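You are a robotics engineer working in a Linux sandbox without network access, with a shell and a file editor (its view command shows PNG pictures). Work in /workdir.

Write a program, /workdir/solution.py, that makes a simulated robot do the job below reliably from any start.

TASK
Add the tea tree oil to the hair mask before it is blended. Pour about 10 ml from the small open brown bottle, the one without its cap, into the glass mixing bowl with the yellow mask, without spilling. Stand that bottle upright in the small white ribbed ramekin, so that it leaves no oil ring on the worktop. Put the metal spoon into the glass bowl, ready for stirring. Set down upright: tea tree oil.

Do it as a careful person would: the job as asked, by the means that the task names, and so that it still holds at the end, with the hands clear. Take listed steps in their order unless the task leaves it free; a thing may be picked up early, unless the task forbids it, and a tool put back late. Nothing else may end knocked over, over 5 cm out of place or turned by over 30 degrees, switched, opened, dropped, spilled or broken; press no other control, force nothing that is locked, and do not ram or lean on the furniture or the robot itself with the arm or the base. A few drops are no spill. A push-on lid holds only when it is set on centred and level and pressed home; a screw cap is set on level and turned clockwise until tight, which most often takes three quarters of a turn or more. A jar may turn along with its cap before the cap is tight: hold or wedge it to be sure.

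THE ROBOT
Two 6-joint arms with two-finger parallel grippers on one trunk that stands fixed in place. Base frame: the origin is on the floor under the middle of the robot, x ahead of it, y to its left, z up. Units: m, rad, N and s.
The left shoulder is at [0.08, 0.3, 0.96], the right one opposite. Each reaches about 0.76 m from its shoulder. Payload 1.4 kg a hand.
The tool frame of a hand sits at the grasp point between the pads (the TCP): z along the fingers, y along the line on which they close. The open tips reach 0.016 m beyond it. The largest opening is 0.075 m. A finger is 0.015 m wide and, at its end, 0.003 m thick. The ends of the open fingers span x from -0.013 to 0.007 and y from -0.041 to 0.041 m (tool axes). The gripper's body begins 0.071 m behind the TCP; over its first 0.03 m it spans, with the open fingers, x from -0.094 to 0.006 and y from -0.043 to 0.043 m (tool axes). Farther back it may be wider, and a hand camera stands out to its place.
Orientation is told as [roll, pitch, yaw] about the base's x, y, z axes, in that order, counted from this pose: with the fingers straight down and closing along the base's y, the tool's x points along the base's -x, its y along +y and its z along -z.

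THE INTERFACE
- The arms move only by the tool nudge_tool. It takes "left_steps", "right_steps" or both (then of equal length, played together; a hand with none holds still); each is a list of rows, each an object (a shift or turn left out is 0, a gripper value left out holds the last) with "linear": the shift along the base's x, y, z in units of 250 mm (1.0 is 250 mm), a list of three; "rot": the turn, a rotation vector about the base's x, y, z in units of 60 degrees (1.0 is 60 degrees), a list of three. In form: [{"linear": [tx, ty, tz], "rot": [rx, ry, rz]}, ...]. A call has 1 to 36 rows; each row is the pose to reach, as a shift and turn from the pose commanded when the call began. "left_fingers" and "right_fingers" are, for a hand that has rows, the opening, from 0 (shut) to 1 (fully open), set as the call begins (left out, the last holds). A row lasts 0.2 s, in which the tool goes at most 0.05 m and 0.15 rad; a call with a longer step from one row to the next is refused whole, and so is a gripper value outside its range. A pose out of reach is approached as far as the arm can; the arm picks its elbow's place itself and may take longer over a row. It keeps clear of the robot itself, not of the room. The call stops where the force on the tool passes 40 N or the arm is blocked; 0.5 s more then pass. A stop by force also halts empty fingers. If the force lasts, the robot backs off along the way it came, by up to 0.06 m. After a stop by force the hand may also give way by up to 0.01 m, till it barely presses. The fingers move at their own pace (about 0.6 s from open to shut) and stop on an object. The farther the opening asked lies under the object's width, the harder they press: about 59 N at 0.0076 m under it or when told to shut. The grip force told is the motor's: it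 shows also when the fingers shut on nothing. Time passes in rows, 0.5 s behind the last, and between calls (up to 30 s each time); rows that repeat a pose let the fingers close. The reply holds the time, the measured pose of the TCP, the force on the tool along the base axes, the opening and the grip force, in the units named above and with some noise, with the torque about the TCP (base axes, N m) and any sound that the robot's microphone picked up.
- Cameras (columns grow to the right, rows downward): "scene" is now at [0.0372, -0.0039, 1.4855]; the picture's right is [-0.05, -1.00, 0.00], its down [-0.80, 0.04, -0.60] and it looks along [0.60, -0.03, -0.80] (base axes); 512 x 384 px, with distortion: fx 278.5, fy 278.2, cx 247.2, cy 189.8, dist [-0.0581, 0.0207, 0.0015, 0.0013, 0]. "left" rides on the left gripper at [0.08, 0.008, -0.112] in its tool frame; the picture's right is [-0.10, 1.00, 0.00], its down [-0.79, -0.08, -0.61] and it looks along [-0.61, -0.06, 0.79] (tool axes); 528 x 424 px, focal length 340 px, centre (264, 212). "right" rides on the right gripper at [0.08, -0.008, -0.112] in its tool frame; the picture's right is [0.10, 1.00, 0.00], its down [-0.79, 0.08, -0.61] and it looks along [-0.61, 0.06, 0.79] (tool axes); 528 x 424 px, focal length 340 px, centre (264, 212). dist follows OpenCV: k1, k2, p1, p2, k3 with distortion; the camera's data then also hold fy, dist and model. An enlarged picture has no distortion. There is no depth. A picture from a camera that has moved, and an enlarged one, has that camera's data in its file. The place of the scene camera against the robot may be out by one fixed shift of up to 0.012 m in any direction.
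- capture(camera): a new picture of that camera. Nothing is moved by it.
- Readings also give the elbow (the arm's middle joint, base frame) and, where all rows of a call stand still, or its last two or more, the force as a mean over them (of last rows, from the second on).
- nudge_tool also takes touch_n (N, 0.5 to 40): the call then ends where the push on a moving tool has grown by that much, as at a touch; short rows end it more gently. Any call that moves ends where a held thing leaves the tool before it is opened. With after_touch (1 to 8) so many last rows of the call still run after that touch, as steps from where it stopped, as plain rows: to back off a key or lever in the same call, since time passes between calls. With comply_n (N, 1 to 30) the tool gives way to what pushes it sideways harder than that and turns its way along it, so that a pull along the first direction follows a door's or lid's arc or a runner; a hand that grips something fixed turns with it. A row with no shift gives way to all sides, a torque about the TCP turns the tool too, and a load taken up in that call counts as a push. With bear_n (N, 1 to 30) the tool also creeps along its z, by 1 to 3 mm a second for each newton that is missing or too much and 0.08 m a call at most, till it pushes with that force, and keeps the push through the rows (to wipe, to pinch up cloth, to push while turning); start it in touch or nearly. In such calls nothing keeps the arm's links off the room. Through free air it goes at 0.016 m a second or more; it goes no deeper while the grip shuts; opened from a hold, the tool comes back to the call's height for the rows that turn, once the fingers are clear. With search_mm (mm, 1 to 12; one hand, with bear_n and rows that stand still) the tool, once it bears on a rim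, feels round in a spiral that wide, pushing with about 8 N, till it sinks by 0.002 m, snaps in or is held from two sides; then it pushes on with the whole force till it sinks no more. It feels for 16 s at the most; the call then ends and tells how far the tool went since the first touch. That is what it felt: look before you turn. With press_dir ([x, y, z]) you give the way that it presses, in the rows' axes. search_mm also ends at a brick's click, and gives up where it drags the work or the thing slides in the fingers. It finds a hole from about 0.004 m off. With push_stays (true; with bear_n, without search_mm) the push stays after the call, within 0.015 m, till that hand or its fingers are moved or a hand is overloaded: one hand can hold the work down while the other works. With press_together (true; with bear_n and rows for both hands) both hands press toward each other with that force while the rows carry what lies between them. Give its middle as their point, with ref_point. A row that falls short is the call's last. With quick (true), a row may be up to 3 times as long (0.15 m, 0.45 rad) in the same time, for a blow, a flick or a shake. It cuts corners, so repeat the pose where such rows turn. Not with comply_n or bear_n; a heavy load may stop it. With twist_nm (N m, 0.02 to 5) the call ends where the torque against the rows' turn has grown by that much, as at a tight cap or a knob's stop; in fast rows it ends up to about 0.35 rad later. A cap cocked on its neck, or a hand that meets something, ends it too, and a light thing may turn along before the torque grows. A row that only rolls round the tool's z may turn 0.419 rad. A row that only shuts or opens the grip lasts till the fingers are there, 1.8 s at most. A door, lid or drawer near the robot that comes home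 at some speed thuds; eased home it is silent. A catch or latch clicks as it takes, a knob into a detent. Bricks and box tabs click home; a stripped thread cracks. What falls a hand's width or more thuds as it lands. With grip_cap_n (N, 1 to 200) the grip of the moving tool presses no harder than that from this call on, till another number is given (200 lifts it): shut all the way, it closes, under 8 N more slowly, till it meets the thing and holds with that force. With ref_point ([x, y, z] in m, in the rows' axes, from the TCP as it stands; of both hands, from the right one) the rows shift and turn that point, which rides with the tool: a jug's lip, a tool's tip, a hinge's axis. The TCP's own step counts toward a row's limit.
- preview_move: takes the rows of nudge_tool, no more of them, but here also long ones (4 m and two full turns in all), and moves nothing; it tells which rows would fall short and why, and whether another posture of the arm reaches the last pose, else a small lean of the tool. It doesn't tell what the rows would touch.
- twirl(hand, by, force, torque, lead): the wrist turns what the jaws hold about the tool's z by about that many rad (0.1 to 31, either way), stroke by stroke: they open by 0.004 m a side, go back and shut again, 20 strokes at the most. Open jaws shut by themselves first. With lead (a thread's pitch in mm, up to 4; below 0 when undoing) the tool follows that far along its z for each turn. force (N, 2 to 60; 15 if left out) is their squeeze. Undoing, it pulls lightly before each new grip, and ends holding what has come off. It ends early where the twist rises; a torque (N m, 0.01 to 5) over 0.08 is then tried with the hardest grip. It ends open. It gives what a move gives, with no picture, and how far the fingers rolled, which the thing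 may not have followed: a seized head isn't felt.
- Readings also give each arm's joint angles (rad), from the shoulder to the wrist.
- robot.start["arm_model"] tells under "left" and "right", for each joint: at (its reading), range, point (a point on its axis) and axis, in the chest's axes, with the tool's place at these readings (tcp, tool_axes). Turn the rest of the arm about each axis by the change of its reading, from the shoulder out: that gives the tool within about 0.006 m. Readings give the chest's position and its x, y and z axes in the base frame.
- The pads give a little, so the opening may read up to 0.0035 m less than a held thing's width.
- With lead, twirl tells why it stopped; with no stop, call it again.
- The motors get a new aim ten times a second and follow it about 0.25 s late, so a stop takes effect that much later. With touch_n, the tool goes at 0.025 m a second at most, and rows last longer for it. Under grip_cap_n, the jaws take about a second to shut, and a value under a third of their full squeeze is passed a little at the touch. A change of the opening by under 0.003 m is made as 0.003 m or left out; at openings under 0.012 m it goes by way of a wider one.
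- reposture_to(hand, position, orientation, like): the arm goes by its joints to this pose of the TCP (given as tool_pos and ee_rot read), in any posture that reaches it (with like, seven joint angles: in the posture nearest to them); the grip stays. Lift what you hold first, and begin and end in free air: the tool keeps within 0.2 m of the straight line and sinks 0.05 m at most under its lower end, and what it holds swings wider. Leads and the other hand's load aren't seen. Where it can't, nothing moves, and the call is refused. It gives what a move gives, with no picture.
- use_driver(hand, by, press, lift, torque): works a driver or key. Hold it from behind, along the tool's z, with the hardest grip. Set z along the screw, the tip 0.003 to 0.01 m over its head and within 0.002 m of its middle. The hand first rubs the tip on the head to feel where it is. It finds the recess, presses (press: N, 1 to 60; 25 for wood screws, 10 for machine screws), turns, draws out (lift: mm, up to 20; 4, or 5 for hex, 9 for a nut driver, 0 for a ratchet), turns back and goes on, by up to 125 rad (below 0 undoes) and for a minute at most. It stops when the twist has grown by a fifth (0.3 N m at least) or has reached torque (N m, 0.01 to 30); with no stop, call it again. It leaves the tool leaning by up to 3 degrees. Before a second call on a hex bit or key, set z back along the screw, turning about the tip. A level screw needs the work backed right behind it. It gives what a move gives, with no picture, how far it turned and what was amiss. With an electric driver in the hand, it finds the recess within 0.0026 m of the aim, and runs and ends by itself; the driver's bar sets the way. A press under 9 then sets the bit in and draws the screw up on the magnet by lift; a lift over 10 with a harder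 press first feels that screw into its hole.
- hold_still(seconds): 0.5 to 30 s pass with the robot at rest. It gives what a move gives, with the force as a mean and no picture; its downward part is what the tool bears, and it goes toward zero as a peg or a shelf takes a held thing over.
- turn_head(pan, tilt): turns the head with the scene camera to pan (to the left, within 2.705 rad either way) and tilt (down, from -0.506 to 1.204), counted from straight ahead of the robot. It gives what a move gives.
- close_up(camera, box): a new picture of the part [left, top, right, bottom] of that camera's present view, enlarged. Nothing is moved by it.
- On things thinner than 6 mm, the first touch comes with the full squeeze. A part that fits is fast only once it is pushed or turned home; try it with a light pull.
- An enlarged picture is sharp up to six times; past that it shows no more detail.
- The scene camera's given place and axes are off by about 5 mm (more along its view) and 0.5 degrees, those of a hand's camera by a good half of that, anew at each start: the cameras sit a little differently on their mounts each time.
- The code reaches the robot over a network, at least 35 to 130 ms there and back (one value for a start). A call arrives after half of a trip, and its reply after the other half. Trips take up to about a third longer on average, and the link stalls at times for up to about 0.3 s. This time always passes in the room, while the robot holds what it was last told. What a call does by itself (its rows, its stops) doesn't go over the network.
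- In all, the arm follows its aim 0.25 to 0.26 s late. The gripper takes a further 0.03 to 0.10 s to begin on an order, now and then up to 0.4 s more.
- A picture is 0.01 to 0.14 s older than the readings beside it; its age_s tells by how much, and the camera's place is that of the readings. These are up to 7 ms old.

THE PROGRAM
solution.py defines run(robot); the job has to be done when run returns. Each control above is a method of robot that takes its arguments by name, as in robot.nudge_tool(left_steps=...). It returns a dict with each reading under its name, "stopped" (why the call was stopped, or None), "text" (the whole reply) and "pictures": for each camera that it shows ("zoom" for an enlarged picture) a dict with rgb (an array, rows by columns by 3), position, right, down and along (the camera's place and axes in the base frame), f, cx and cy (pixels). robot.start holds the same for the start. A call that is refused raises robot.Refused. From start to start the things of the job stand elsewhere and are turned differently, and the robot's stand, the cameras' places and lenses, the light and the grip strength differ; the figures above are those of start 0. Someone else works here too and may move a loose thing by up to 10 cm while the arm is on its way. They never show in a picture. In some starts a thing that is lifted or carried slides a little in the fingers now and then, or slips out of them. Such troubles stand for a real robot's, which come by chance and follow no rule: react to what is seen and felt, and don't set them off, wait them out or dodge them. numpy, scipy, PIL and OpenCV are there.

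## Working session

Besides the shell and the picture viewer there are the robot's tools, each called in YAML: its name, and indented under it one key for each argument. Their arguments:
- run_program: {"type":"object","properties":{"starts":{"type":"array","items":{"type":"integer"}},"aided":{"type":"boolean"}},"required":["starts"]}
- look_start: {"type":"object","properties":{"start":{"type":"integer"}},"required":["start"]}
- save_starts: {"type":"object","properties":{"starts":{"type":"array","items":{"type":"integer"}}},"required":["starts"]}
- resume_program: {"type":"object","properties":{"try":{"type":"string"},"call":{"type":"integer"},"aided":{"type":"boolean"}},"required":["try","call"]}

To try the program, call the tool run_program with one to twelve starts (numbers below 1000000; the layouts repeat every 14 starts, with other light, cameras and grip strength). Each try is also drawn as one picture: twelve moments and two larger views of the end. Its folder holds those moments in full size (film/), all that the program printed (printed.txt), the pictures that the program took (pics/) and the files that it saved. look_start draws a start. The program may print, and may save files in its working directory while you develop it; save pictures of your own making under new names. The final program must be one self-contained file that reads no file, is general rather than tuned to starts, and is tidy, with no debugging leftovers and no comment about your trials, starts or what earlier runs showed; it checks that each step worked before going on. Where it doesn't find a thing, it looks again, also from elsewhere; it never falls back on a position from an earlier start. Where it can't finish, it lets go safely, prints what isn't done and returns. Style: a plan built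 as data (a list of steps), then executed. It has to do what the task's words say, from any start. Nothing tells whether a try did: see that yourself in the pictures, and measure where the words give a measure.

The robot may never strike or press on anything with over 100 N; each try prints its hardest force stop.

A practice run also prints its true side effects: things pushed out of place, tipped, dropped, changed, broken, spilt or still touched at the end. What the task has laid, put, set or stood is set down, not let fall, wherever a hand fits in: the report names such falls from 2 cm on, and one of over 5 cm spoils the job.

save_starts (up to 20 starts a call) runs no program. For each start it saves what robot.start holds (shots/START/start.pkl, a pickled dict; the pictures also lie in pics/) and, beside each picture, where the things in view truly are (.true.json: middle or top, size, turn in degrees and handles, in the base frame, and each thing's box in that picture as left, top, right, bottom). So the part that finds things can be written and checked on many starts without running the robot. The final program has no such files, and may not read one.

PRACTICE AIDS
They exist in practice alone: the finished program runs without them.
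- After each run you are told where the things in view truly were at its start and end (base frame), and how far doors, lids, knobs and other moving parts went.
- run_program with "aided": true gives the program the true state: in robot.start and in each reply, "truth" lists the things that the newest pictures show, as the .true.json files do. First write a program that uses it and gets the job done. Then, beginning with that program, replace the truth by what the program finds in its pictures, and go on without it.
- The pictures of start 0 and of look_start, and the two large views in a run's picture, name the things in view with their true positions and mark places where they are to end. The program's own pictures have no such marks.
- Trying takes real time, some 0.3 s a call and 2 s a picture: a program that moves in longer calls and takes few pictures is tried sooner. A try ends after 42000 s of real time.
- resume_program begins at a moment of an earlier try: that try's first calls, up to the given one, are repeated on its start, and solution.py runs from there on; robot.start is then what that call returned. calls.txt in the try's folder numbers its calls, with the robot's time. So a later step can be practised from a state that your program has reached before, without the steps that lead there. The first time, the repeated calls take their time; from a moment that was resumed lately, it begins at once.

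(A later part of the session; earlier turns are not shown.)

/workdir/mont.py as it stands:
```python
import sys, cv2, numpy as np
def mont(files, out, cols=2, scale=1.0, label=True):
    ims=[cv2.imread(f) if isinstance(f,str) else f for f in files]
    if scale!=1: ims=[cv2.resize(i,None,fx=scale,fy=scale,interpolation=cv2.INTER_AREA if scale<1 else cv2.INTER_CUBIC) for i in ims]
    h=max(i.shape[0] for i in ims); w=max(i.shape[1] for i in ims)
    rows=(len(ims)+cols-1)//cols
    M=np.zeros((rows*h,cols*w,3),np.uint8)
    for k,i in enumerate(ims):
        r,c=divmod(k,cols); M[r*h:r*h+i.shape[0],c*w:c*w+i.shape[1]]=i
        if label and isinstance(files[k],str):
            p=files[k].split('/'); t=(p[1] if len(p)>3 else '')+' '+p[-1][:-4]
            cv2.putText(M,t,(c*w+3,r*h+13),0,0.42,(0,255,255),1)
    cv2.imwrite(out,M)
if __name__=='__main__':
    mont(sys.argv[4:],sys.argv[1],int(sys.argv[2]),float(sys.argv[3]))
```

run_program:
  starts: [0,1,2,3,4,5,6,7,8,9,10,11]
  aided: true

```text
start 0: the program ran to its end; ended at 27 s after 26 calls; force stops 0; side effects: none; picture: runs/006_start0/film.png
truly, at the start (base frame, m): tea tree oil bottle middle [0.544, 0.037, 0.94], turned 18.0 degrees; glass mixing bowl middle [0.528, -0.124, 0.937], turned 174.0 degrees; ramekin middle [0.543, 0.285, 0.923], turned 140.0 degrees; spoon middle [0.513, -0.382, 0.909], turned 162.0 degrees; lid middle [0.45, 0.1, 0.909], turned -90.0 degrees; silicone spatula middle [0.668, 0.26, 0.906], turned -87.0 degrees; top left kitchen unit drawer middle [0.628, 0.478, 0.77], slid to 0.0 (shut 0.0, open 0.475); middle kitchen unit cupboard door middle [0.429, -0.371, 0.505], turned to 0.0 degrees (shut 0.0, open 94.0); hand mixer middle [0.704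, -0.383, 0.988], turned -88.0 degrees; left beater middle [0.674, -0.258, 1.051], turned 90.0 degrees; right beater middle [0.717, -0.258, 1.051], turned 90.0 degrees; second left kitchen unit drawer middle [0.628, 0.478, 0.628], slid to 0.0 (shut 0.0, open 0.475)
truly, at the end (base frame, m): tea tree oil bottle middle [0.544, 0.037, 0.94], turned 18.0 degrees; glass mixing bowl middle [0.528, -0.124, 0.937], turned 174.0 degrees; ramekin middle [0.543, 0.285, 0.923], turned 140.0 degrees; spoon middle [0.513, -0.382, 0.909], turned 162.0 degrees; hand mixer middle [0.704, -0.383, 0.988], turned -88.0 degrees; silicone spatula middle [0.668, 0.26, 0.906], turned -87.0 degrees; mixer speed slider middle [0.692, -0.449, 1.001], slid to -0.0 (shut 0.0, open 0.024); left beater middle [0.674, -0.258, 1.051], turned 90.0 degrees; lid middle [0.45, 0.1, 0.909], turned -90.0 degrees; right beater middle [0.717, -0.258, 1.051], turned 90.0 degrees; egg bowl middle [0.825, 0.36, 0.934], turned -90.0 degrees; egg middle [0.83, 0.34, 0.928], turned -83.0 degrees; kitchen scale tare button middle [0.673, 0.569, 0.919], slid to -0.0 (shut 0.0, open 0.002); egg middle [0.83, 0.381, 0.927], turned 84.0 degrees; green lid of the storage pot middle [0.705, -0.015, 0.962], turned -84.0 degrees; top left kitchen unit drawer middle [0.628, 0.478, 0.77], slid to 0.0 (shut 0.0, open 0.475)
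truly, parts that move: top left kitchen unit drawer slides from 0 (shut) to 475 (open) mm: 0 at the start, 0 to 0 on the way, 0 at the end; middle kitchen unit cupboard door turns from 0 (shut) to 94 (open) degrees: 0 at the start, 0 to 0 on the way, 0 at the end; second left kitchen unit drawer slides from 0 (shut) to 475 (open) mm: 0 at the start, 0 to 0 on the way, 0 at the end; kitchen scale tare button slides from 0 (shut) to 2 (open) mm: -0 at the start, -0 to -0 on the way, -0 at the end; mixer speed slider slides from 0 (shut) to 24 (open) mm: -0 at the start, -0 to -0 on the way, -0 at the end

start 1: the program ran to its end; ended at 28 s after 26 calls; force stops 0; side effects: none; picture: runs/006_start1/film.png
truly, at the start (base frame, m): tea tree oil bottle middle [0.594, 0.123, 0.94], turned 15.0 degrees; glass mixing bowl middle [0.557, -0.041, 0.937], turned -91.0 degrees; ramekin middle [0.524, 0.34, 0.923], turned 162.0 degrees; spoon middle [0.46, -0.304, 0.909], turned 175.0 degrees; lid middle [0.45, 0.1, 0.909], turned -90.0 degrees; silicone spatula middle [0.668, 0.26, 0.906], turned -87.0 degrees; top left kitchen unit drawer middle [0.628, 0.478, 0.77], slid to 0.0 (shut 0.0, open 0.475); middle kitchen unit cupboard door middle [0.429, -0.371, 0.505], turned to 0.0 degrees (shut 0.0, open 94.0); hand mixer middle [0.704, -0.383, 0.988], turned -88.0 degrees; left beater middle [0.674, -0.258, 1.051], turned 90.0 degrees; right beater middle [0.717, -0.258, 1.051], turned 90.0 degrees; second left kitchen unit drawer middle [0.628, 0.478, 0.628], slid to 0.0 (shut 0.0, open 0.475)
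truly, at the end (base frame, m): tea tree oil bottle middle [0.594, 0.123, 0.94], turned 15.0 degrees; glass mixing bowl middle [0.557, -0.041, 0.937], turned -91.0 degrees; ramekin middle [0.524, 0.34, 0.923], turned 162.0 degrees; spoon middle [0.46, -0.304, 0.909], turned 175.0 degrees; left beater middle [0.674, -0.258, 1.051], turned 90.0 degrees; silicone spatula middle [0.668, 0.26, 0.906], turned -87.0 degrees; lid middle [0.45, 0.1, 0.909], turned -90.0 degrees; hand mixer middle [0.704, -0.383, 0.988], turned -88.0 degrees; right beater middle [0.717, -0.258, 1.051], turned 90.0 degrees; kitchen scale tare button middle [0.673, 0.569, 0.919], slid to -0.0 (shut 0.0, open 0.002); egg bowl middle [0.825, 0.36, 0.934], turned -90.0 degrees; egg middle [0.83, 0.34, 0.928], turned -83.0 degrees; egg middle [0.83, 0.381, 0.927], turned 84.0 degrees; top left kitchen unit drawer middle [0.628, 0.478, 0.77], slid to 0.0 (shut 0.0, open 0.475); green lid of the storage pot middle [0.705, -0.015, 0.962], turned -84.0 degrees; kitchen scale middle [0.755, 0.63, 0.909], turned -86.0 degrees
truly, parts that move: top left kitchen unit drawer slides from 0 (shut) to 475 (open) mm: 0 at the start, 0 to 0 on the way, 0 at the end; middle kitchen unit cupboard door turns from 0 (shut) to 94 (open) degrees: 0 at the start, 0 to 0 on the way, 0 at the end; second left kitchen unit drawer slides from 0 (shut) to 475 (open) mm: 0 at the start, 0 to 0 on the way, 0 at the end; kitchen scale tare button slides from 0 (shut) to 2 (open) mm: -0 at the start, -0 to -0 on the way, -0 at the end
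!! None ["left hand out of reach, approached as far as the arm can: row 3 (row 3: the arm can't take that pose from this posture; short by 0.005 m and 0.017 rad)"]

start 2: the program crashed; ended at 12 s after 13 calls; force stops 0; side effects: none; picture: runs/006_start2/film.png
truly, at the start (base frame, m): tea tree oil bottle middle [0.682, 0.154, 0.94], turned 6.0 degrees; glass mixing bowl middle [0.617, -0.039, 0.937], turned 132.0 degrees; ramekin middle [0.684, 0.284, 0.923], turned -144.0 degrees; spoon middle [0.626, -0.296, 0.909], turned 138.0 degrees; lid middle [0.6, 0.15, 0.909], turned -90.0 degrees; middle kitchen unit cupboard door middle [0.579, -0.321, 0.505], turned to 0.0 degrees (shut 0.0, open 94.0); silicone spatula middle [0.818, 0.31, 0.906], turned -87.0 degrees
truly, at the end (base frame, m): tea tree oil bottle middle [0.682, 0.154, 0.94], turned 6.0 degrees; glass mixing bowl middle [0.617, -0.039, 0.937], turned 132.0 degrees; ramekin middle [0.684, 0.284, 0.923], turned -144.0 degrees; spoon middle [0.626, -0.296, 0.909], turned 138.0 degrees
truly, parts that move: middle kitchen unit cupboard door turns from 0 (shut) to 94 (open) degrees: 0 at the start, 0 to 0 on the way, 0 at the end
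Traceback (most recent call last):
  File "solution.py", line 38, in run
    g.joint_move('left', K.ik(b - 0.07 * d + UP * 0.2, tool_axes(hd, 0.7), K.at), left_fingers=1)
    ~~~~~~~~~~~~^^^^^^^^^^^^^^^^^^^^^^^^^^^^^^^^^^^^^^^^^^^^^^^^^^^^^^^^^^^^^^^^^^^^^^^^^^^^^^^^^
  File "/workdir/dev/motion.py", line 56, in joint_move
    n = max(2, int(np.abs(q1 - q0).max() / 0.08))
                          ~~~^~~~
TypeError: unsupported operand type(s) for -: 'NoneType' and 'float'

start 3: the program crashed; ended at 12 s after 13 calls; force stops 0; side effects: none; picture: runs/006_start3/film.png
truly, at the start (base frame, m): tea tree oil bottle middle [0.604, 0.054, 0.94], turned 4.0 degrees; glass mixing bowl middle [0.488, -0.12, 0.937], turned -32.0 degrees; ramekin middle [0.427, 0.289, 0.923], turned -54.0 degrees; spoon middle [0.483, -0.329, 0.909], turned -177.0 degrees; lid middle [0.45, 0.1, 0.909], turned -90.0 degrees; top left kitchen unit drawer middle [0.628, 0.478, 0.77], slid to 0.0 (shut 0.0, open 0.475); middle kitchen unit cupboard door middle [0.429, -0.371, 0.505], turned to 0.0 degrees (shut 0.0, open 94.0); silicone spatula middle [0.668, 0.26, 0.906], turned -87.0 degrees; hand mixer middle [0.704, -0.383, 0.988], turned -88.0 degrees; left beater middle [0.674, -0.258, 1.051], turned 90.0 degrees; second left kitchen unit drawer middle [0.628, 0.478, 0.628], slid to 0.0 (shut 0.0, open 0.475); right beater middle [0.717, -0.258, 1.051], turned 90.0 degrees
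truly, at the end (base frame, m): tea tree oil bottle middle [0.604, 0.054, 0.94], turned 4.0 degrees; glass mixing bowl middle [0.488, -0.12, 0.937], turned -32.0 degrees; ramekin middle [0.427, 0.289, 0.923], turned -54.0 degrees; spoon middle [0.483, -0.329, 0.909], turned -177.0 degrees; comb middle [0.46, -0.86, 0.902], turned -95.0 degrees
truly, parts that move: top left kitchen unit drawer slides from 0 (shut) to 475 (open) mm: 0 at the start, 0 to 0 on the way, 0 at the end; middle kitchen unit cupboard door turns from 0 (shut) to 94 (open) degrees: 0 at the start, 0 to 0 on the way, 0 at the end; second left kitchen unit drawer slides from 0 (shut) to 475 (open) mm: 0 at the start, 0 to 0 on the way, 0 at the end
Traceback (most recent call last):
  File "solution.py", line 38, in run
    g.joint_move('left', K.ik(b - 0.07 * d + UP * 0.2, tool_axes(hd, 0.7), K.at), left_fingers=1)
    ~~~~~~~~~~~~^^^^^^^^^^^^^^^^^^^^^^^^^^^^^^^^^^^^^^^^^^^^^^^^^^^^^^^^^^^^^^^^^^^^^^^^^^^^^^^^^
  File "/workdir/dev/motion.py", line 56, in joint_move
    n = max(2, int(np.abs(q1 - q0).max() / 0.08))
                          ~~~^~~~
TypeError: unsupported operand type(s) for -: 'NoneType' and 'float'

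start 4: the program crashed; ended at 12 s after 13 calls; force stops 0; side effects: none; picture: runs/006_start4/film.png
truly, at the start (base frame, m): tea tree oil bottle middle [0.619, 0.017, 0.94], turned -102.0 degrees; glass mixing bowl middle [0.517, -0.169, 0.937], turned 9.0 degrees; ramekin middle [0.549, 0.301, 0.923], turned -11.0 degrees; lid middle [0.45, 0.1, 0.909], turned -90.0 degrees; silicone spatula middle [0.668, 0.26, 0.906], turned -87.0 degrees; top left kitchen unit drawer middle [0.628, 0.478, 0.77], slid to 0.0 (shut 0.0, open 0.475); middle kitchen unit cupboard door middle [0.429, -0.371, 0.505], turned to 0.0 degrees (shut 0.0, open 94.0); hand mixer middle [0.704, -0.383, 0.988], turned -88.0 degrees; left beater middle [0.674, -0.258, 1.051], turned 90.0 degrees; right beater middle [0.717, -0.258, 1.051], turned 90.0 degrees; second left kitchen unit drawer middle [0.628, 0.478, 0.628], slid to 0.0 (shut 0.0, open 0.475)
truly, at the end (base frame, m): tea tree oil bottle middle [0.619, 0.017, 0.94], turned -102.0 degrees; glass mixing bowl middle [0.517, -0.169, 0.937], turned 9.0 degrees; ramekin middle [0.549, 0.301, 0.923], turned -11.0 degrees; spoon middle [0.501, -0.388, 0.909], turned -19.0 degrees; comb middle [0.46, -0.86, 0.902], turned -95.0 degrees
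truly, parts that move: top left kitchen unit drawer slides from 0 (shut) to 475 (open) mm: 0 at the start, 0 to 0 on the way, 0 at the end; middle kitchen unit cupboard door turns from 0 (shut) to 94 (open) degrees: 0 at the start, 0 to 0 on the way, 0 at the end; second left kitchen unit drawer slides from 0 (shut) to 475 (open) mm: 0 at the start, 0 to 0 on the way, 0 at the end
Traceback (most recent call last):
  File "solution.py", line 38, in run
    g.joint_move('left', K.ik(b - 0.07 * d + UP * 0.2, tool_axes(hd, 0.7), K.at), left_fingers=1)
    ~~~~~~~~~~~~^^^^^^^^^^^^^^^^^^^^^^^^^^^^^^^^^^^^^^^^^^^^^^^^^^^^^^^^^^^^^^^^^^^^^^^^^^^^^^^^^
  File "/workdir/dev/motion.py", line 56, in joint_move
    n = max(2, int(np.abs(q1 - q0).max() / 0.08))
                          ~~~^~~~
TypeError: unsupported operand type(s) for -: 'NoneType' and 'float'

start 5: the program ran to its end; ended at 29 s after 24 calls; force stops 0; side effects: none; picture: runs/006_start5/film.png
truly, at the start (base frame, m): tea tree oil bottle middle [0.449, 0.103, 0.94], turned 64.0 degrees; glass mixing bowl middle [0.441, -0.11, 0.937], turned -79.0 degrees; ramekin middle [0.499, 0.343, 0.923], turned 5.0 degrees; spoon middle [0.481, -0.355, 0.909], turned 5.0 degrees; lid middle [0.4, 0.1, 0.909], turned -90.0 degrees; silicone spatula middle [0.618, 0.26, 0.906], turned -87.0 degrees; mixer eject button middle [0.645, -0.447, 1.044], slid to -0.0 (shut 0.0, open 0.007); top left kitchen unit drawer middle [0.578, 0.478, 0.77], slid to 0.0 (shut 0.0, open 0.475); hand mixer middle [0.654, -0.383, 0.988], turned -88.0 degrees; kitchen scale tare button middle [0.623, 0.569, 0.919], slid to -0.0 (shut 0.0, open 0.002)
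truly, at the end (base frame, m): tea tree oil bottle middle [0.449, 0.103, 0.94], turned 64.0 degrees; glass mixing bowl middle [0.441, -0.11, 0.937], turned -79.0 degrees; ramekin middle [0.499, 0.343, 0.923], turned 5.0 degrees; spoon middle [0.481, -0.355, 0.909], turned 5.0 degrees; left mixer spindle middle [0.624, -0.333, 1.051], turned to -0.0 degrees (shut 0.0, open 360.0); left beater middle [0.624, -0.258, 1.051], turned 90.0 degrees; hand mixer middle [0.654, -0.383, 0.988], turned -88.0 degrees; mixer eject button middle [0.645, -0.447, 1.044], slid to -0.0 (shut 0.0, open 0.007); right mixer spindle middle [0.667, -0.333, 1.051], turned to 0.0 degrees (shut 0.0, open 360.0); mixer speed slider middle [0.642, -0.449, 1.001], slid to -0.0 (shut 0.0, open 0.024); right beater middle [0.667, -0.258, 1.051], turned 90.0 degrees; silicone spatula middle [0.618, 0.26, 0.906], turned -87.0 degrees; lid middle [0.4, 0.1, 0.909], turned -90.0 degrees; kitchen scale tare button middle [0.623, 0.569, 0.919], slid to -0.0 (shut 0.0, open 0.002); egg bowl middle [0.775, 0.36, 0.934], turned -90.0 degrees; egg middle [0.78, 0.34, 0.928], turned -83.0 degrees
truly, parts that move: mixer eject button slides from 0 (shut) to 7 (open) mm: -0 at the start, -0 to -0 on the way, -0 at the end; top left kitchen unit drawer slides from 0 (shut) to 475 (open) mm: 0 at the start, 0 to 0 on the way, 0 at the end; kitchen scale tare button slides from 0 (shut) to 2 (open) mm: -0 at the start, -0 to -0 on the way, -0 at the end; mixer speed slider slides from 0 (shut) to 24 (open) mm: -0 at the start, -0 to -0 on the way, -0 at the end; left mixer spindle turns from 0 (shut) to 360 (open) degrees: -0 at the start, -0 to -0 on the way, -0 at the end; right mixer spindle turns from 0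 (shut) to 360 (open) degrees: 0 at the start, 0 to 0 on the way, 0 at the end

start 6: the program ran to its end; ended at 26 s after 26 calls; force stops 0; side effects: none; picture: runs/006_start6/film.png
truly, at the start (base frame, m): tea tree oil bottle middle [0.558, 0.137, 0.94], turned -126.0 degrees; glass mixing bowl middle [0.456, -0.069, 0.937], turned -79.0 degrees; ramekin middle [0.519, 0.269, 0.923], turned -9.0 degrees; spoon middle [0.462, -0.311, 0.909], turned -13.0 degrees; lid middle [0.45, 0.15, 0.909], turned -90.0 degrees; silicone spatula middle [0.668, 0.31, 0.906], turned -87.0 degrees; middle kitchen unit cupboard door middle [0.429, -0.321, 0.505], turned to 0.0 degrees (shut 0.0, open 94.0); hand mixer middle [0.704, -0.333, 0.988], turned -88.0 degrees; top left kitchen unit drawer middle [0.628, 0.528, 0.77], slid to 0.0 (shut 0.0, open 0.475); left beater middle [0.674, -0.208, 1.051], turned 90.0 degrees
truly, at the end (base frame, m): tea tree oil bottle middle [0.558, 0.137, 0.94], turned -126.0 degrees; glass mixing bowl middle [0.456, -0.069, 0.937], turned -79.0 degrees; ramekin middle [0.519, 0.269, 0.923], turned -9.0 degrees; spoon middle [0.462, -0.311, 0.909], turned -13.0 degrees; lid middle [0.45, 0.15, 0.909], turned -90.0 degrees; silicone spatula middle [0.668, 0.31, 0.906], turned -87.0 degrees; left beater middle [0.674, -0.208, 1.051], turned 90.0 degrees; hand mixer middle [0.704, -0.333, 0.988], turned -88.0 degrees; mixer speed slider middle [0.692, -0.399, 1.001], slid to -0.0 (shut 0.0, open 0.024); right beater middle [0.717, -0.208, 1.051], turned 90.0 degrees; green lid of the storage pot middle [0.705, 0.035, 0.962], turned -84.0 degrees; white storage pot middle [0.705, 0.035, 0.933], turned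 -84.0 degrees; egg bowl middle [0.825, 0.41, 0.934], turned -90.0 degrees; top left kitchen unit drawer middle [0.628, 0.528, 0.77], slid to 0.0 (shut 0.0, open 0.475)
truly, parts that move: middle kitchen unit cupboard door turns from 0 (shut) to 94 (open) degrees: 0 at the start, 0 to 0 on the way, 0 at the end; top left kitchen unit drawer slides from 0 (shut) to 475 (open) mm: 0 at the start, 0 to 0 on the way, 0 at the end; mixer speed slider slides from 0 (shut) to 24 (open) mm: -0 at the start, -0 to -0 on the way, -0 at the end

start 7: the program ran to its end; ended at 26 s after 24 calls; force stops 0; side effects: none; picture: runs/006_start7/film.png
truly, at the start (base frame, m): tea tree oil bottle middle [0.545, 0.17, 0.94], turned 39.0 degrees; glass mixing bowl middle [0.478, -0.09, 0.937], turned -20.0 degrees; ramekin middle [0.421, 0.168, 0.923], turned 143.0 degrees; spoon middle [0.441, -0.424, 0.909], turned -43.0 degrees; lid middle [0.4, 0.05, 0.909], turned -90.0 degrees; silicone spatula middle [0.618, 0.21, 0.906], turned -87.0 degrees; top left kitchen unit drawer middle [0.578, 0.428, 0.77], slid to 0.0 (shut 0.0, open 0.475); hand mixer middle [0.654, -0.433, 0.988], turned -88.0 degrees; left beater middle [0.624, -0.308, 1.051], turned 90.0 degrees
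truly, at the end (base frame, m): tea tree oil bottle middle [0.545, 0.17, 0.94], turned 39.0 degrees; glass mixing bowl middle [0.478, -0.09, 0.937], turned -20.0 degrees; ramekin middle [0.421, 0.168, 0.923], turned 143.0 degrees; spoon middle [0.441, -0.424, 0.909], turned -43.0 degrees; lid middle [0.4, 0.05, 0.909], turned -90.0 degrees; left beater middle [0.624, -0.308, 1.051], turned 90.0 degrees; hand mixer middle [0.654, -0.433, 0.988], turned -88.0 degrees; mixer eject button middle [0.645, -0.497, 1.044], slid to -0.0 (shut 0.0, open 0.007); mixer speed slider middle [0.642, -0.499, 1.001], slid to -0.0 (shut 0.0, open 0.024); silicone spatula middle [0.618, 0.21, 0.906], turned -87.0 degrees; right beater middle [0.667, -0.308, 1.051], turned 90.0 degrees; green lid of the storage pot middle [0.655, -0.065, 0.962], turned -84.0 degrees; white storage pot middle [0.655, -0.065, 0.933], turned -84.0 degrees; egg middle [0.78, 0.29, 0.928], turned -83.0 degrees; egg bowl middle [0.775, 0.31, 0.934], turned -90.0 degrees
truly, parts that move: top left kitchen unit drawer slides from 0 (shut) to 475 (open) mm: 0 at the start, 0 to 0 on the way, 0 at the end; kitchen scale tare button slides from 0 (shut) to 2 (open) mm: -0 at the start, -0 to -0 on the way, -0 at the end; mixer eject button slides from 0 (shut) to 7 (open) mm: -0 at the start, -0 to -0 on the way, -0 at the end; mixer speed slider slides from 0 (shut) to 24 (open) mm: -0 at the start, -0 to -0 on the way, -0 at the end; left mixer spindle turns from 0 (shut) to 360 (open) degrees: -0 at the start, -0 to -0 on the way, -0 at the end; second left kitchen unit drawer slides from 0 (shut) to 475 (open) mm: 0 at the start, 0 to 0 on the way, 0 at the end

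start 8: the program ran to its end; ended at 25 s after 24 calls; force stops 0; side effects: none; picture: runs/006_start8/film.png
truly, at the start (base frame, m): tea tree oil bottle middle [0.503, 0.095, 0.94], turned -153.0 degrees; glass mixing bowl middle [0.468, -0.088, 0.937], turned 41.0 degrees; ramekin middle [0.413, 0.219, 0.923], turned 51.0 degrees; spoon middle [0.487, -0.314, 0.909], turned -30.0 degrees; lid middle [0.4, 0.1, 0.909], turned -90.0 degrees; silicone spatula middle [0.618, 0.26, 0.906], turned -87.0 degrees; top left kitchen unit drawer middle [0.578, 0.478, 0.77], slid to 0.0 (shut 0.0, open 0.475); hand mixer middle [0.654, -0.383, 0.988], turned -88.0 degrees; left beater middle [0.624, -0.258, 1.051], turned 90.0 degrees
truly, at the end (base frame, m): tea tree oil bottle middle [0.503, 0.095, 0.94], turned -153.0 degrees; glass mixing bowl middle [0.468, -0.088, 0.937], turned 41.0 degrees; ramekin middle [0.413, 0.219, 0.923], turned 51.0 degrees; spoon middle [0.487, -0.314, 0.909], turned -30.0 degrees; left beater middle [0.624, -0.258, 1.051], turned 90.0 degrees; lid middle [0.4, 0.1, 0.909], turned -90.0 degrees; hand mixer middle [0.654, -0.383, 0.988], turned -88.0 degrees; right beater middle [0.667, -0.258, 1.051], turned 90.0 degrees; silicone spatula middle [0.618, 0.26, 0.906], turned -87.0 degrees; green lid of the storage pot middle [0.655, -0.015, 0.962], turned -84.0 degrees; white storage pot middle [0.655, -0.015, 0.933], turned -84.0 degrees; egg middle [0.78, 0.34, 0.928], turned -83.0 degrees; egg bowl middle [0.775, 0.36, 0.934], turned -90.0 degrees
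truly, parts that move: top left kitchen unit drawer slides from 0 (shut) to 475 (open) mm: 0 at the start, 0 to 0 on the way, 0 at the end; mixer eject button slides from 0 (shut) to 7 (open) mm: -0 at the start, -0 to -0 on the way, -0 at the end; mixer speed slider slides from 0 (shut) to 24 (open) mm: -0 at the start, -0 to -0 on the way, -0 at the end

start 9: the program ran to its end; ended at 30 s after 26 calls; force stops 0; side effects: none; picture: runs/006_start9/film.png
truly, at the start (base frame, m): tea tree oil bottle middle [0.562, 0.014, 0.94], turned 97.0 degrees; glass mixing bowl middle [0.562, -0.128, 0.937], turned 173.0 degrees; ramekin middle [0.584, 0.239, 0.923], turned 77.0 degrees; spoon middle [0.545, -0.337, 0.909], turned 116.0 degrees; lid middle [0.55, 0.1, 0.909], turned -90.0 degrees; silicone spatula middle [0.768, 0.26, 0.906], turned -87.0 degrees; top left kitchen unit drawer middle [0.728, 0.478, 0.77], slid to 0.0 (shut 0.0, open 0.475); middle kitchen unit cupboard door middle [0.529, -0.371, 0.505], turned to 0.0 degrees (shut 0.0, open 94.0); hand mixer middle [0.804, -0.383, 0.988], turned -88.0 degrees; left beater middle [0.774, -0.258, 1.051], turned 90.0 degrees
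truly, at the end (base frame, m): tea tree oil bottle middle [0.562, 0.014, 0.94], turned 97.0 degrees; glass mixing bowl middle [0.562, -0.128, 0.937], turned 173.0 degrees; ramekin middle [0.584, 0.239, 0.923], turned 77.0 degrees; spoon middle [0.545, -0.337, 0.909], turned 116.0 degrees; lid middle [0.55, 0.1, 0.909], turned -90.0 degrees; silicone spatula middle [0.768, 0.26, 0.906], turned -87.0 degrees; left beater middle [0.774, -0.258, 1.051], turned 90.0 degrees; hand mixer middle [0.804, -0.383, 0.988], turned -88.0 degrees; mixer speed slider middle [0.792, -0.449, 1.001], slid to -0.0 (shut 0.0, open 0.024); right beater middle [0.817, -0.258, 1.051], turned 90.0 degrees; green lid of the storage pot middle [0.805, -0.015, 0.962], turned -84.0 degrees; white storage pot middle [0.805, -0.015, 0.933], turned -84.0 degrees; egg bowl middle [0.925, 0.36, 0.934], turned -90.0 degrees; egg middle [0.93, 0.381, 0.927], turned 84.0 degrees; top left kitchen unit drawer middle [0.728, 0.478, 0.77], slid to 0.0 (shut 0.0, open 0.475)
truly, parts that move: top left kitchen unit drawer slides from 0 (shut) to 475 (open) mm: 0 at the start, 0 to 0 on the way, 0 at the end; middle kitchen unit cupboard door turns from 0 (shut) to 94 (open) degrees: 0 at the start, 0 to 0 on the way, 0 at the end; left mixer spindle turns from 0 (shut) to 360 (open) degrees: -0 at the start, -0 to -0 on the way, -0 at the end; mixer speed slider slides from 0 (shut) to 24 (open) mm: -0 at the start, -0 to -0 on the way, -0 at the end
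!! None ["left hand out of reach, approached as far as the arm can: row 3 (row 3: the arm can't take that pose from this posture; short by 0.013 m and 0.035 rad)"]

start 10: the program crashed; ended at 13 s after 13 calls; force stops 0; side effects: none; picture: runs/006_start10/film.png
truly, at the start (base frame, m): tea tree oil bottle middle [0.621, 0.051, 0.94], turned -152.0 degrees; glass mixing bowl middle [0.489, -0.028, 0.937], turned 11.0 degrees; ramekin middle [0.488, 0.288, 0.923], turned 131.0 degrees; spoon middle [0.494, -0.241, 0.909], turned 34.0 degrees; lid middle [0.45, 0.1, 0.909], turned -90.0 degrees; silicone spatula middle [0.668, 0.26, 0.906], turned -87.0 degrees; top left kitchen unit drawer middle [0.628, 0.478, 0.77], slid to 0.0 (shut 0.0, open 0.475); middle kitchen unit cupboard door middle [0.429, -0.371, 0.505], turned to 0.0 degrees (shut 0.0, open 94.0); hand mixer middle [0.704, -0.383, 0.988], turned -88.0 degrees; left beater middle [0.674, -0.258, 1.051], turned 90.0 degrees; right beater middle [0.717, -0.258, 1.051], turned 90.0 degrees; second left kitchen unit drawer middle [0.628, 0.478, 0.628], slid to 0.0 (shut 0.0, open 0.475)
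truly, at the end (base frame, m): tea tree oil bottle middle [0.621, 0.051, 0.94], turned -152.0 degrees; glass mixing bowl middle [0.489, -0.028, 0.937], turned 11.0 degrees; ramekin middle [0.488, 0.288, 0.923], turned 131.0 degrees; spoon middle [0.494, -0.241, 0.909], turned 34.0 degrees; comb middle [0.46, -0.86, 0.902], turned -95.0 degrees
truly, parts that move: top left kitchen unit drawer slides from 0 (shut) to 475 (open) mm: 0 at the start, 0 to 0 on the way, 0 at the end; middle kitchen unit cupboard door turns from 0 (shut) to 94 (open) degrees: 0 at the start, 0 to 0 on the way, 0 at the end; second left kitchen unit drawer slides from 0 (shut) to 475 (open) mm: 0 at the start, 0 to 0 on the way, 0 at the end
Traceback (most recent call last):
  File "solution.py", line 38, in run
    g.joint_move('left', K.ik(b - 0.07 * d + UP * 0.2, tool_axes(hd, 0.7), K.at), left_fingers=1)
    ~~~~~~~~~~~~^^^^^^^^^^^^^^^^^^^^^^^^^^^^^^^^^^^^^^^^^^^^^^^^^^^^^^^^^^^^^^^^^^^^^^^^^^^^^^^^^
  File "/workdir/dev/motion.py", line 56, in joint_move
    n = max(2, int(np.abs(q1 - q0).max() / 0.08))
                          ~~~^~~~
TypeError: unsupported operand type(s) for -: 'NoneType' and 'float'

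start 11: the program ran to its end; ended at 23 s after 24 calls; force stops 0; side effects: none; picture: runs/006_start11/film.png
truly, at the start (base frame, m): tea tree oil bottle middle [0.455, 0.047, 0.94], turned -175.0 degrees; glass mixing bowl middle [0.448, -0.114, 0.937], turned -100.0 degrees; ramekin middle [0.453, 0.193, 0.923], turned -147.0 degrees; spoon middle [0.397, -0.309, 0.909], turned 33.0 degrees; lid middle [0.4, 0.1, 0.909], turned -90.0 degrees; silicone spatula middle [0.618, 0.26, 0.906], turned -87.0 degrees; top left kitchen unit drawer middle [0.578, 0.478, 0.77], slid to 0.0 (shut 0.0, open 0.475); hand mixer middle [0.654, -0.383, 0.988], turned -88.0 degrees; left beater middle [0.624, -0.258, 1.051], turned 90.0 degrees
truly, at the end (base frame, m): tea tree oil bottle middle [0.455, 0.047, 0.94], turned -175.0 degrees; glass mixing bowl middle [0.448, -0.114, 0.937], turned -100.0 degrees; ramekin middle [0.453, 0.193, 0.923], turned -147.0 degrees; spoon middle [0.397, -0.309, 0.909], turned 33.0 degrees; lid middle [0.4, 0.1, 0.909], turned -90.0 degrees; silicone spatula middle [0.618, 0.26, 0.906], turned -87.0 degrees; left mixer spindle middle [0.624, -0.333, 1.051], turned to -0.0 degrees (shut 0.0, open 360.0); left beater middle [0.624, -0.258, 1.051], turned 90.0 degrees; hand mixer middle [0.654, -0.383, 0.988], turned -88.0 degrees; right mixer spindle middle [0.667, -0.333, 1.051], turned to 0.0 degrees (shut 0.0, open 360.0); right beater middle [0.667, -0.258, 1.051], turned 90.0 degrees; green lid of the storage pot middle [0.655, -0.015, 0.962], turned -84.0 degrees; white storage pot middle [0.655, -0.015, 0.933], turned -84.0 degrees; egg bowl middle [0.775, 0.36, 0.934], turned -90.0 degrees
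truly, parts that move: top left kitchen unit drawer slides from 0 (shut) to 475 (open) mm: 0 at the start, 0 to 0 on the way, 0 at the end; mixer eject button slides from 0 (shut) to 7 (open) mm: -0 at the start, -0 to -0 on the way, -0 at the end; mixer speed slider slides from 0 (shut) to 24 (open) mm: -0 at the start, -0 to -0 on the way, -0 at the end; left mixer spindle turns from 0 (shut) to 360 (open) degrees: -0 at the start, -0 to -0 on the way, -0 at the end; right mixer spindle turns from 0 (shut) to 360 (open) degrees: 0 at the start, 0 to 0 on the way, 0 at the end
```

```bash
cd /workdir; cat > dev/data.py <<'EOF'
import sys; sys.path.insert(0,'/workdir/dev'); sys.path.insert(0,'/workdir')
import glob, json, pickle, os
import numpy as np, cv2
from mont import mont
np.set_printoptions(precision=4,suppress=True,linewidth=170)
def load(f):
    p=json.load(open(f[:-4]+'.json'))
    p={k:(np.array(v) if isinstance(v,list) else v) for k,v in p.items()}
    p['rgb']=cv2.imread(f)[:,:,::-1].copy()
    return p
def pics(run): return [(os.path.basename(f)[4:-4],load(f)) for f in sorted(glob.glob(run+'/pics/*.png')) if not os.path.basename(f).startswith('000')]
def show(p,gam=0.75): return np.ascontiguousarray((255*(p['rgb'][:,:,::-1]/255.)**gam).astype(np.uint8))
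EOF
cat > dev/t9.py <<'EOF'
from data import *
ims=[];h=[]
for i in range(12):
    P=pics(f'runs/006_start{i}')
    ims.append(show(P[4][1])[30:350,160:350])
    if len(P)>10: h.append(show(P[10][1])[::-1,::-1][:,100:430])
mont(ims,'tmp/a.png',6,1.3)
mont(h,'tmp/b.png',4,1.15)
EOF
python3 dev/t9.py
```

```text
(no output)
```

View /workdir/tmp/a.png

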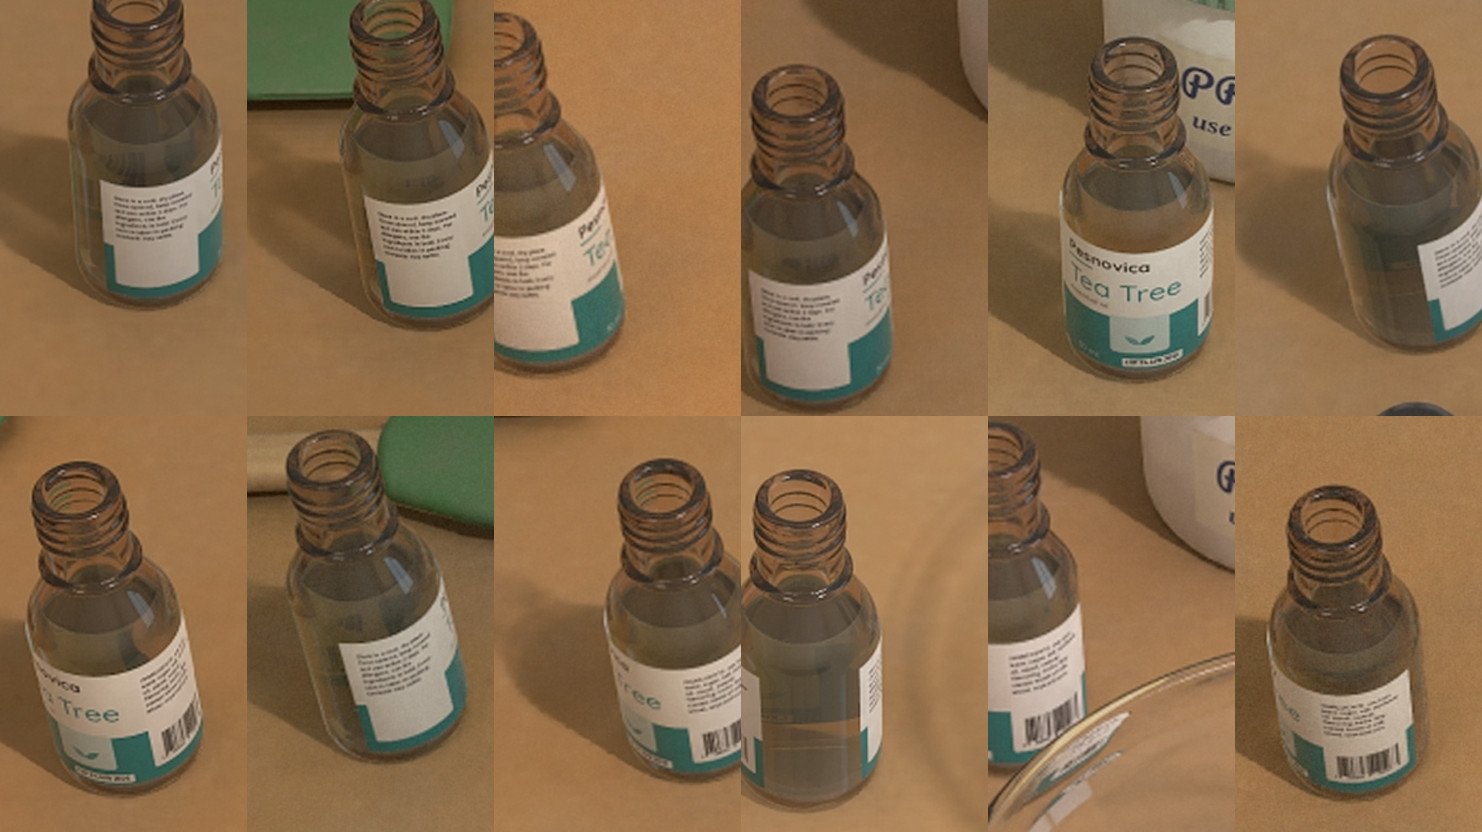

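View /workdir/tmp/b.png

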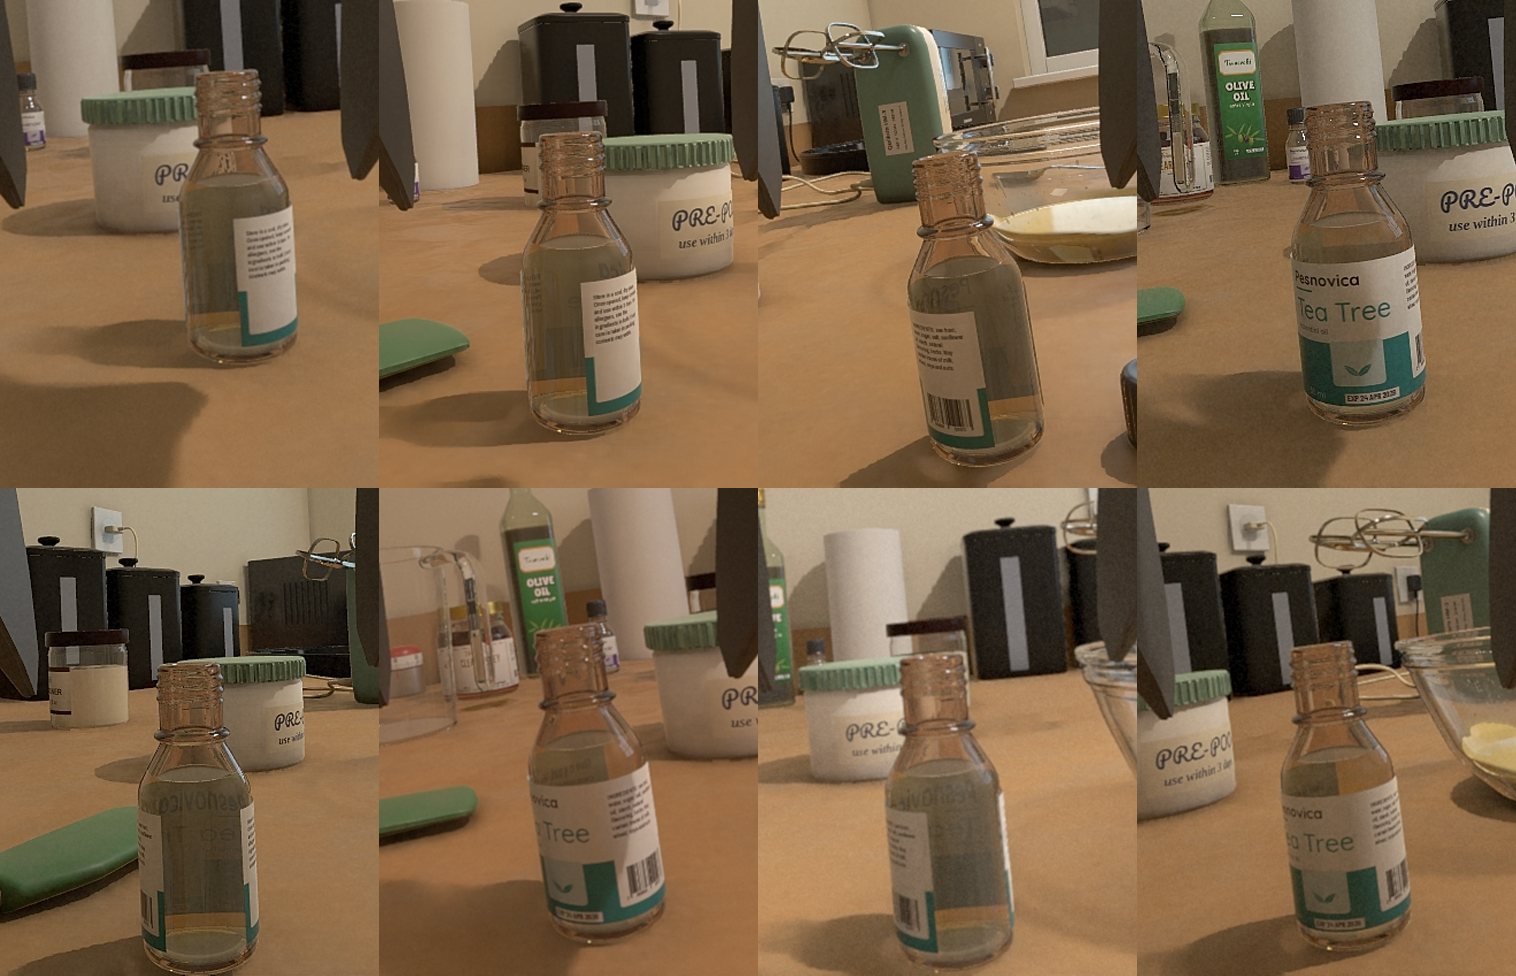

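```bash
cd /workdir; cat > dev/t9.py <<'EOF'
from data import *
ims=[]
for i in (7,11):
    P=pics(f'runs/006_start{i}')
    ims+= [show(P[k][1]) for k in (1,2,3)]
for i in (7,):
    P=pics(f'runs/006_start{i}')
    ims+= [show(P[k][1])[::-1,::-1] for k in (11,12)]
ims.append(show(pics('runs/006_start9')[12][1])[::-1,::-1])
mont(ims,'tmp/a.png',3,0.95)
EOF
python3 dev/t9.py
```

```text
(no output)
```

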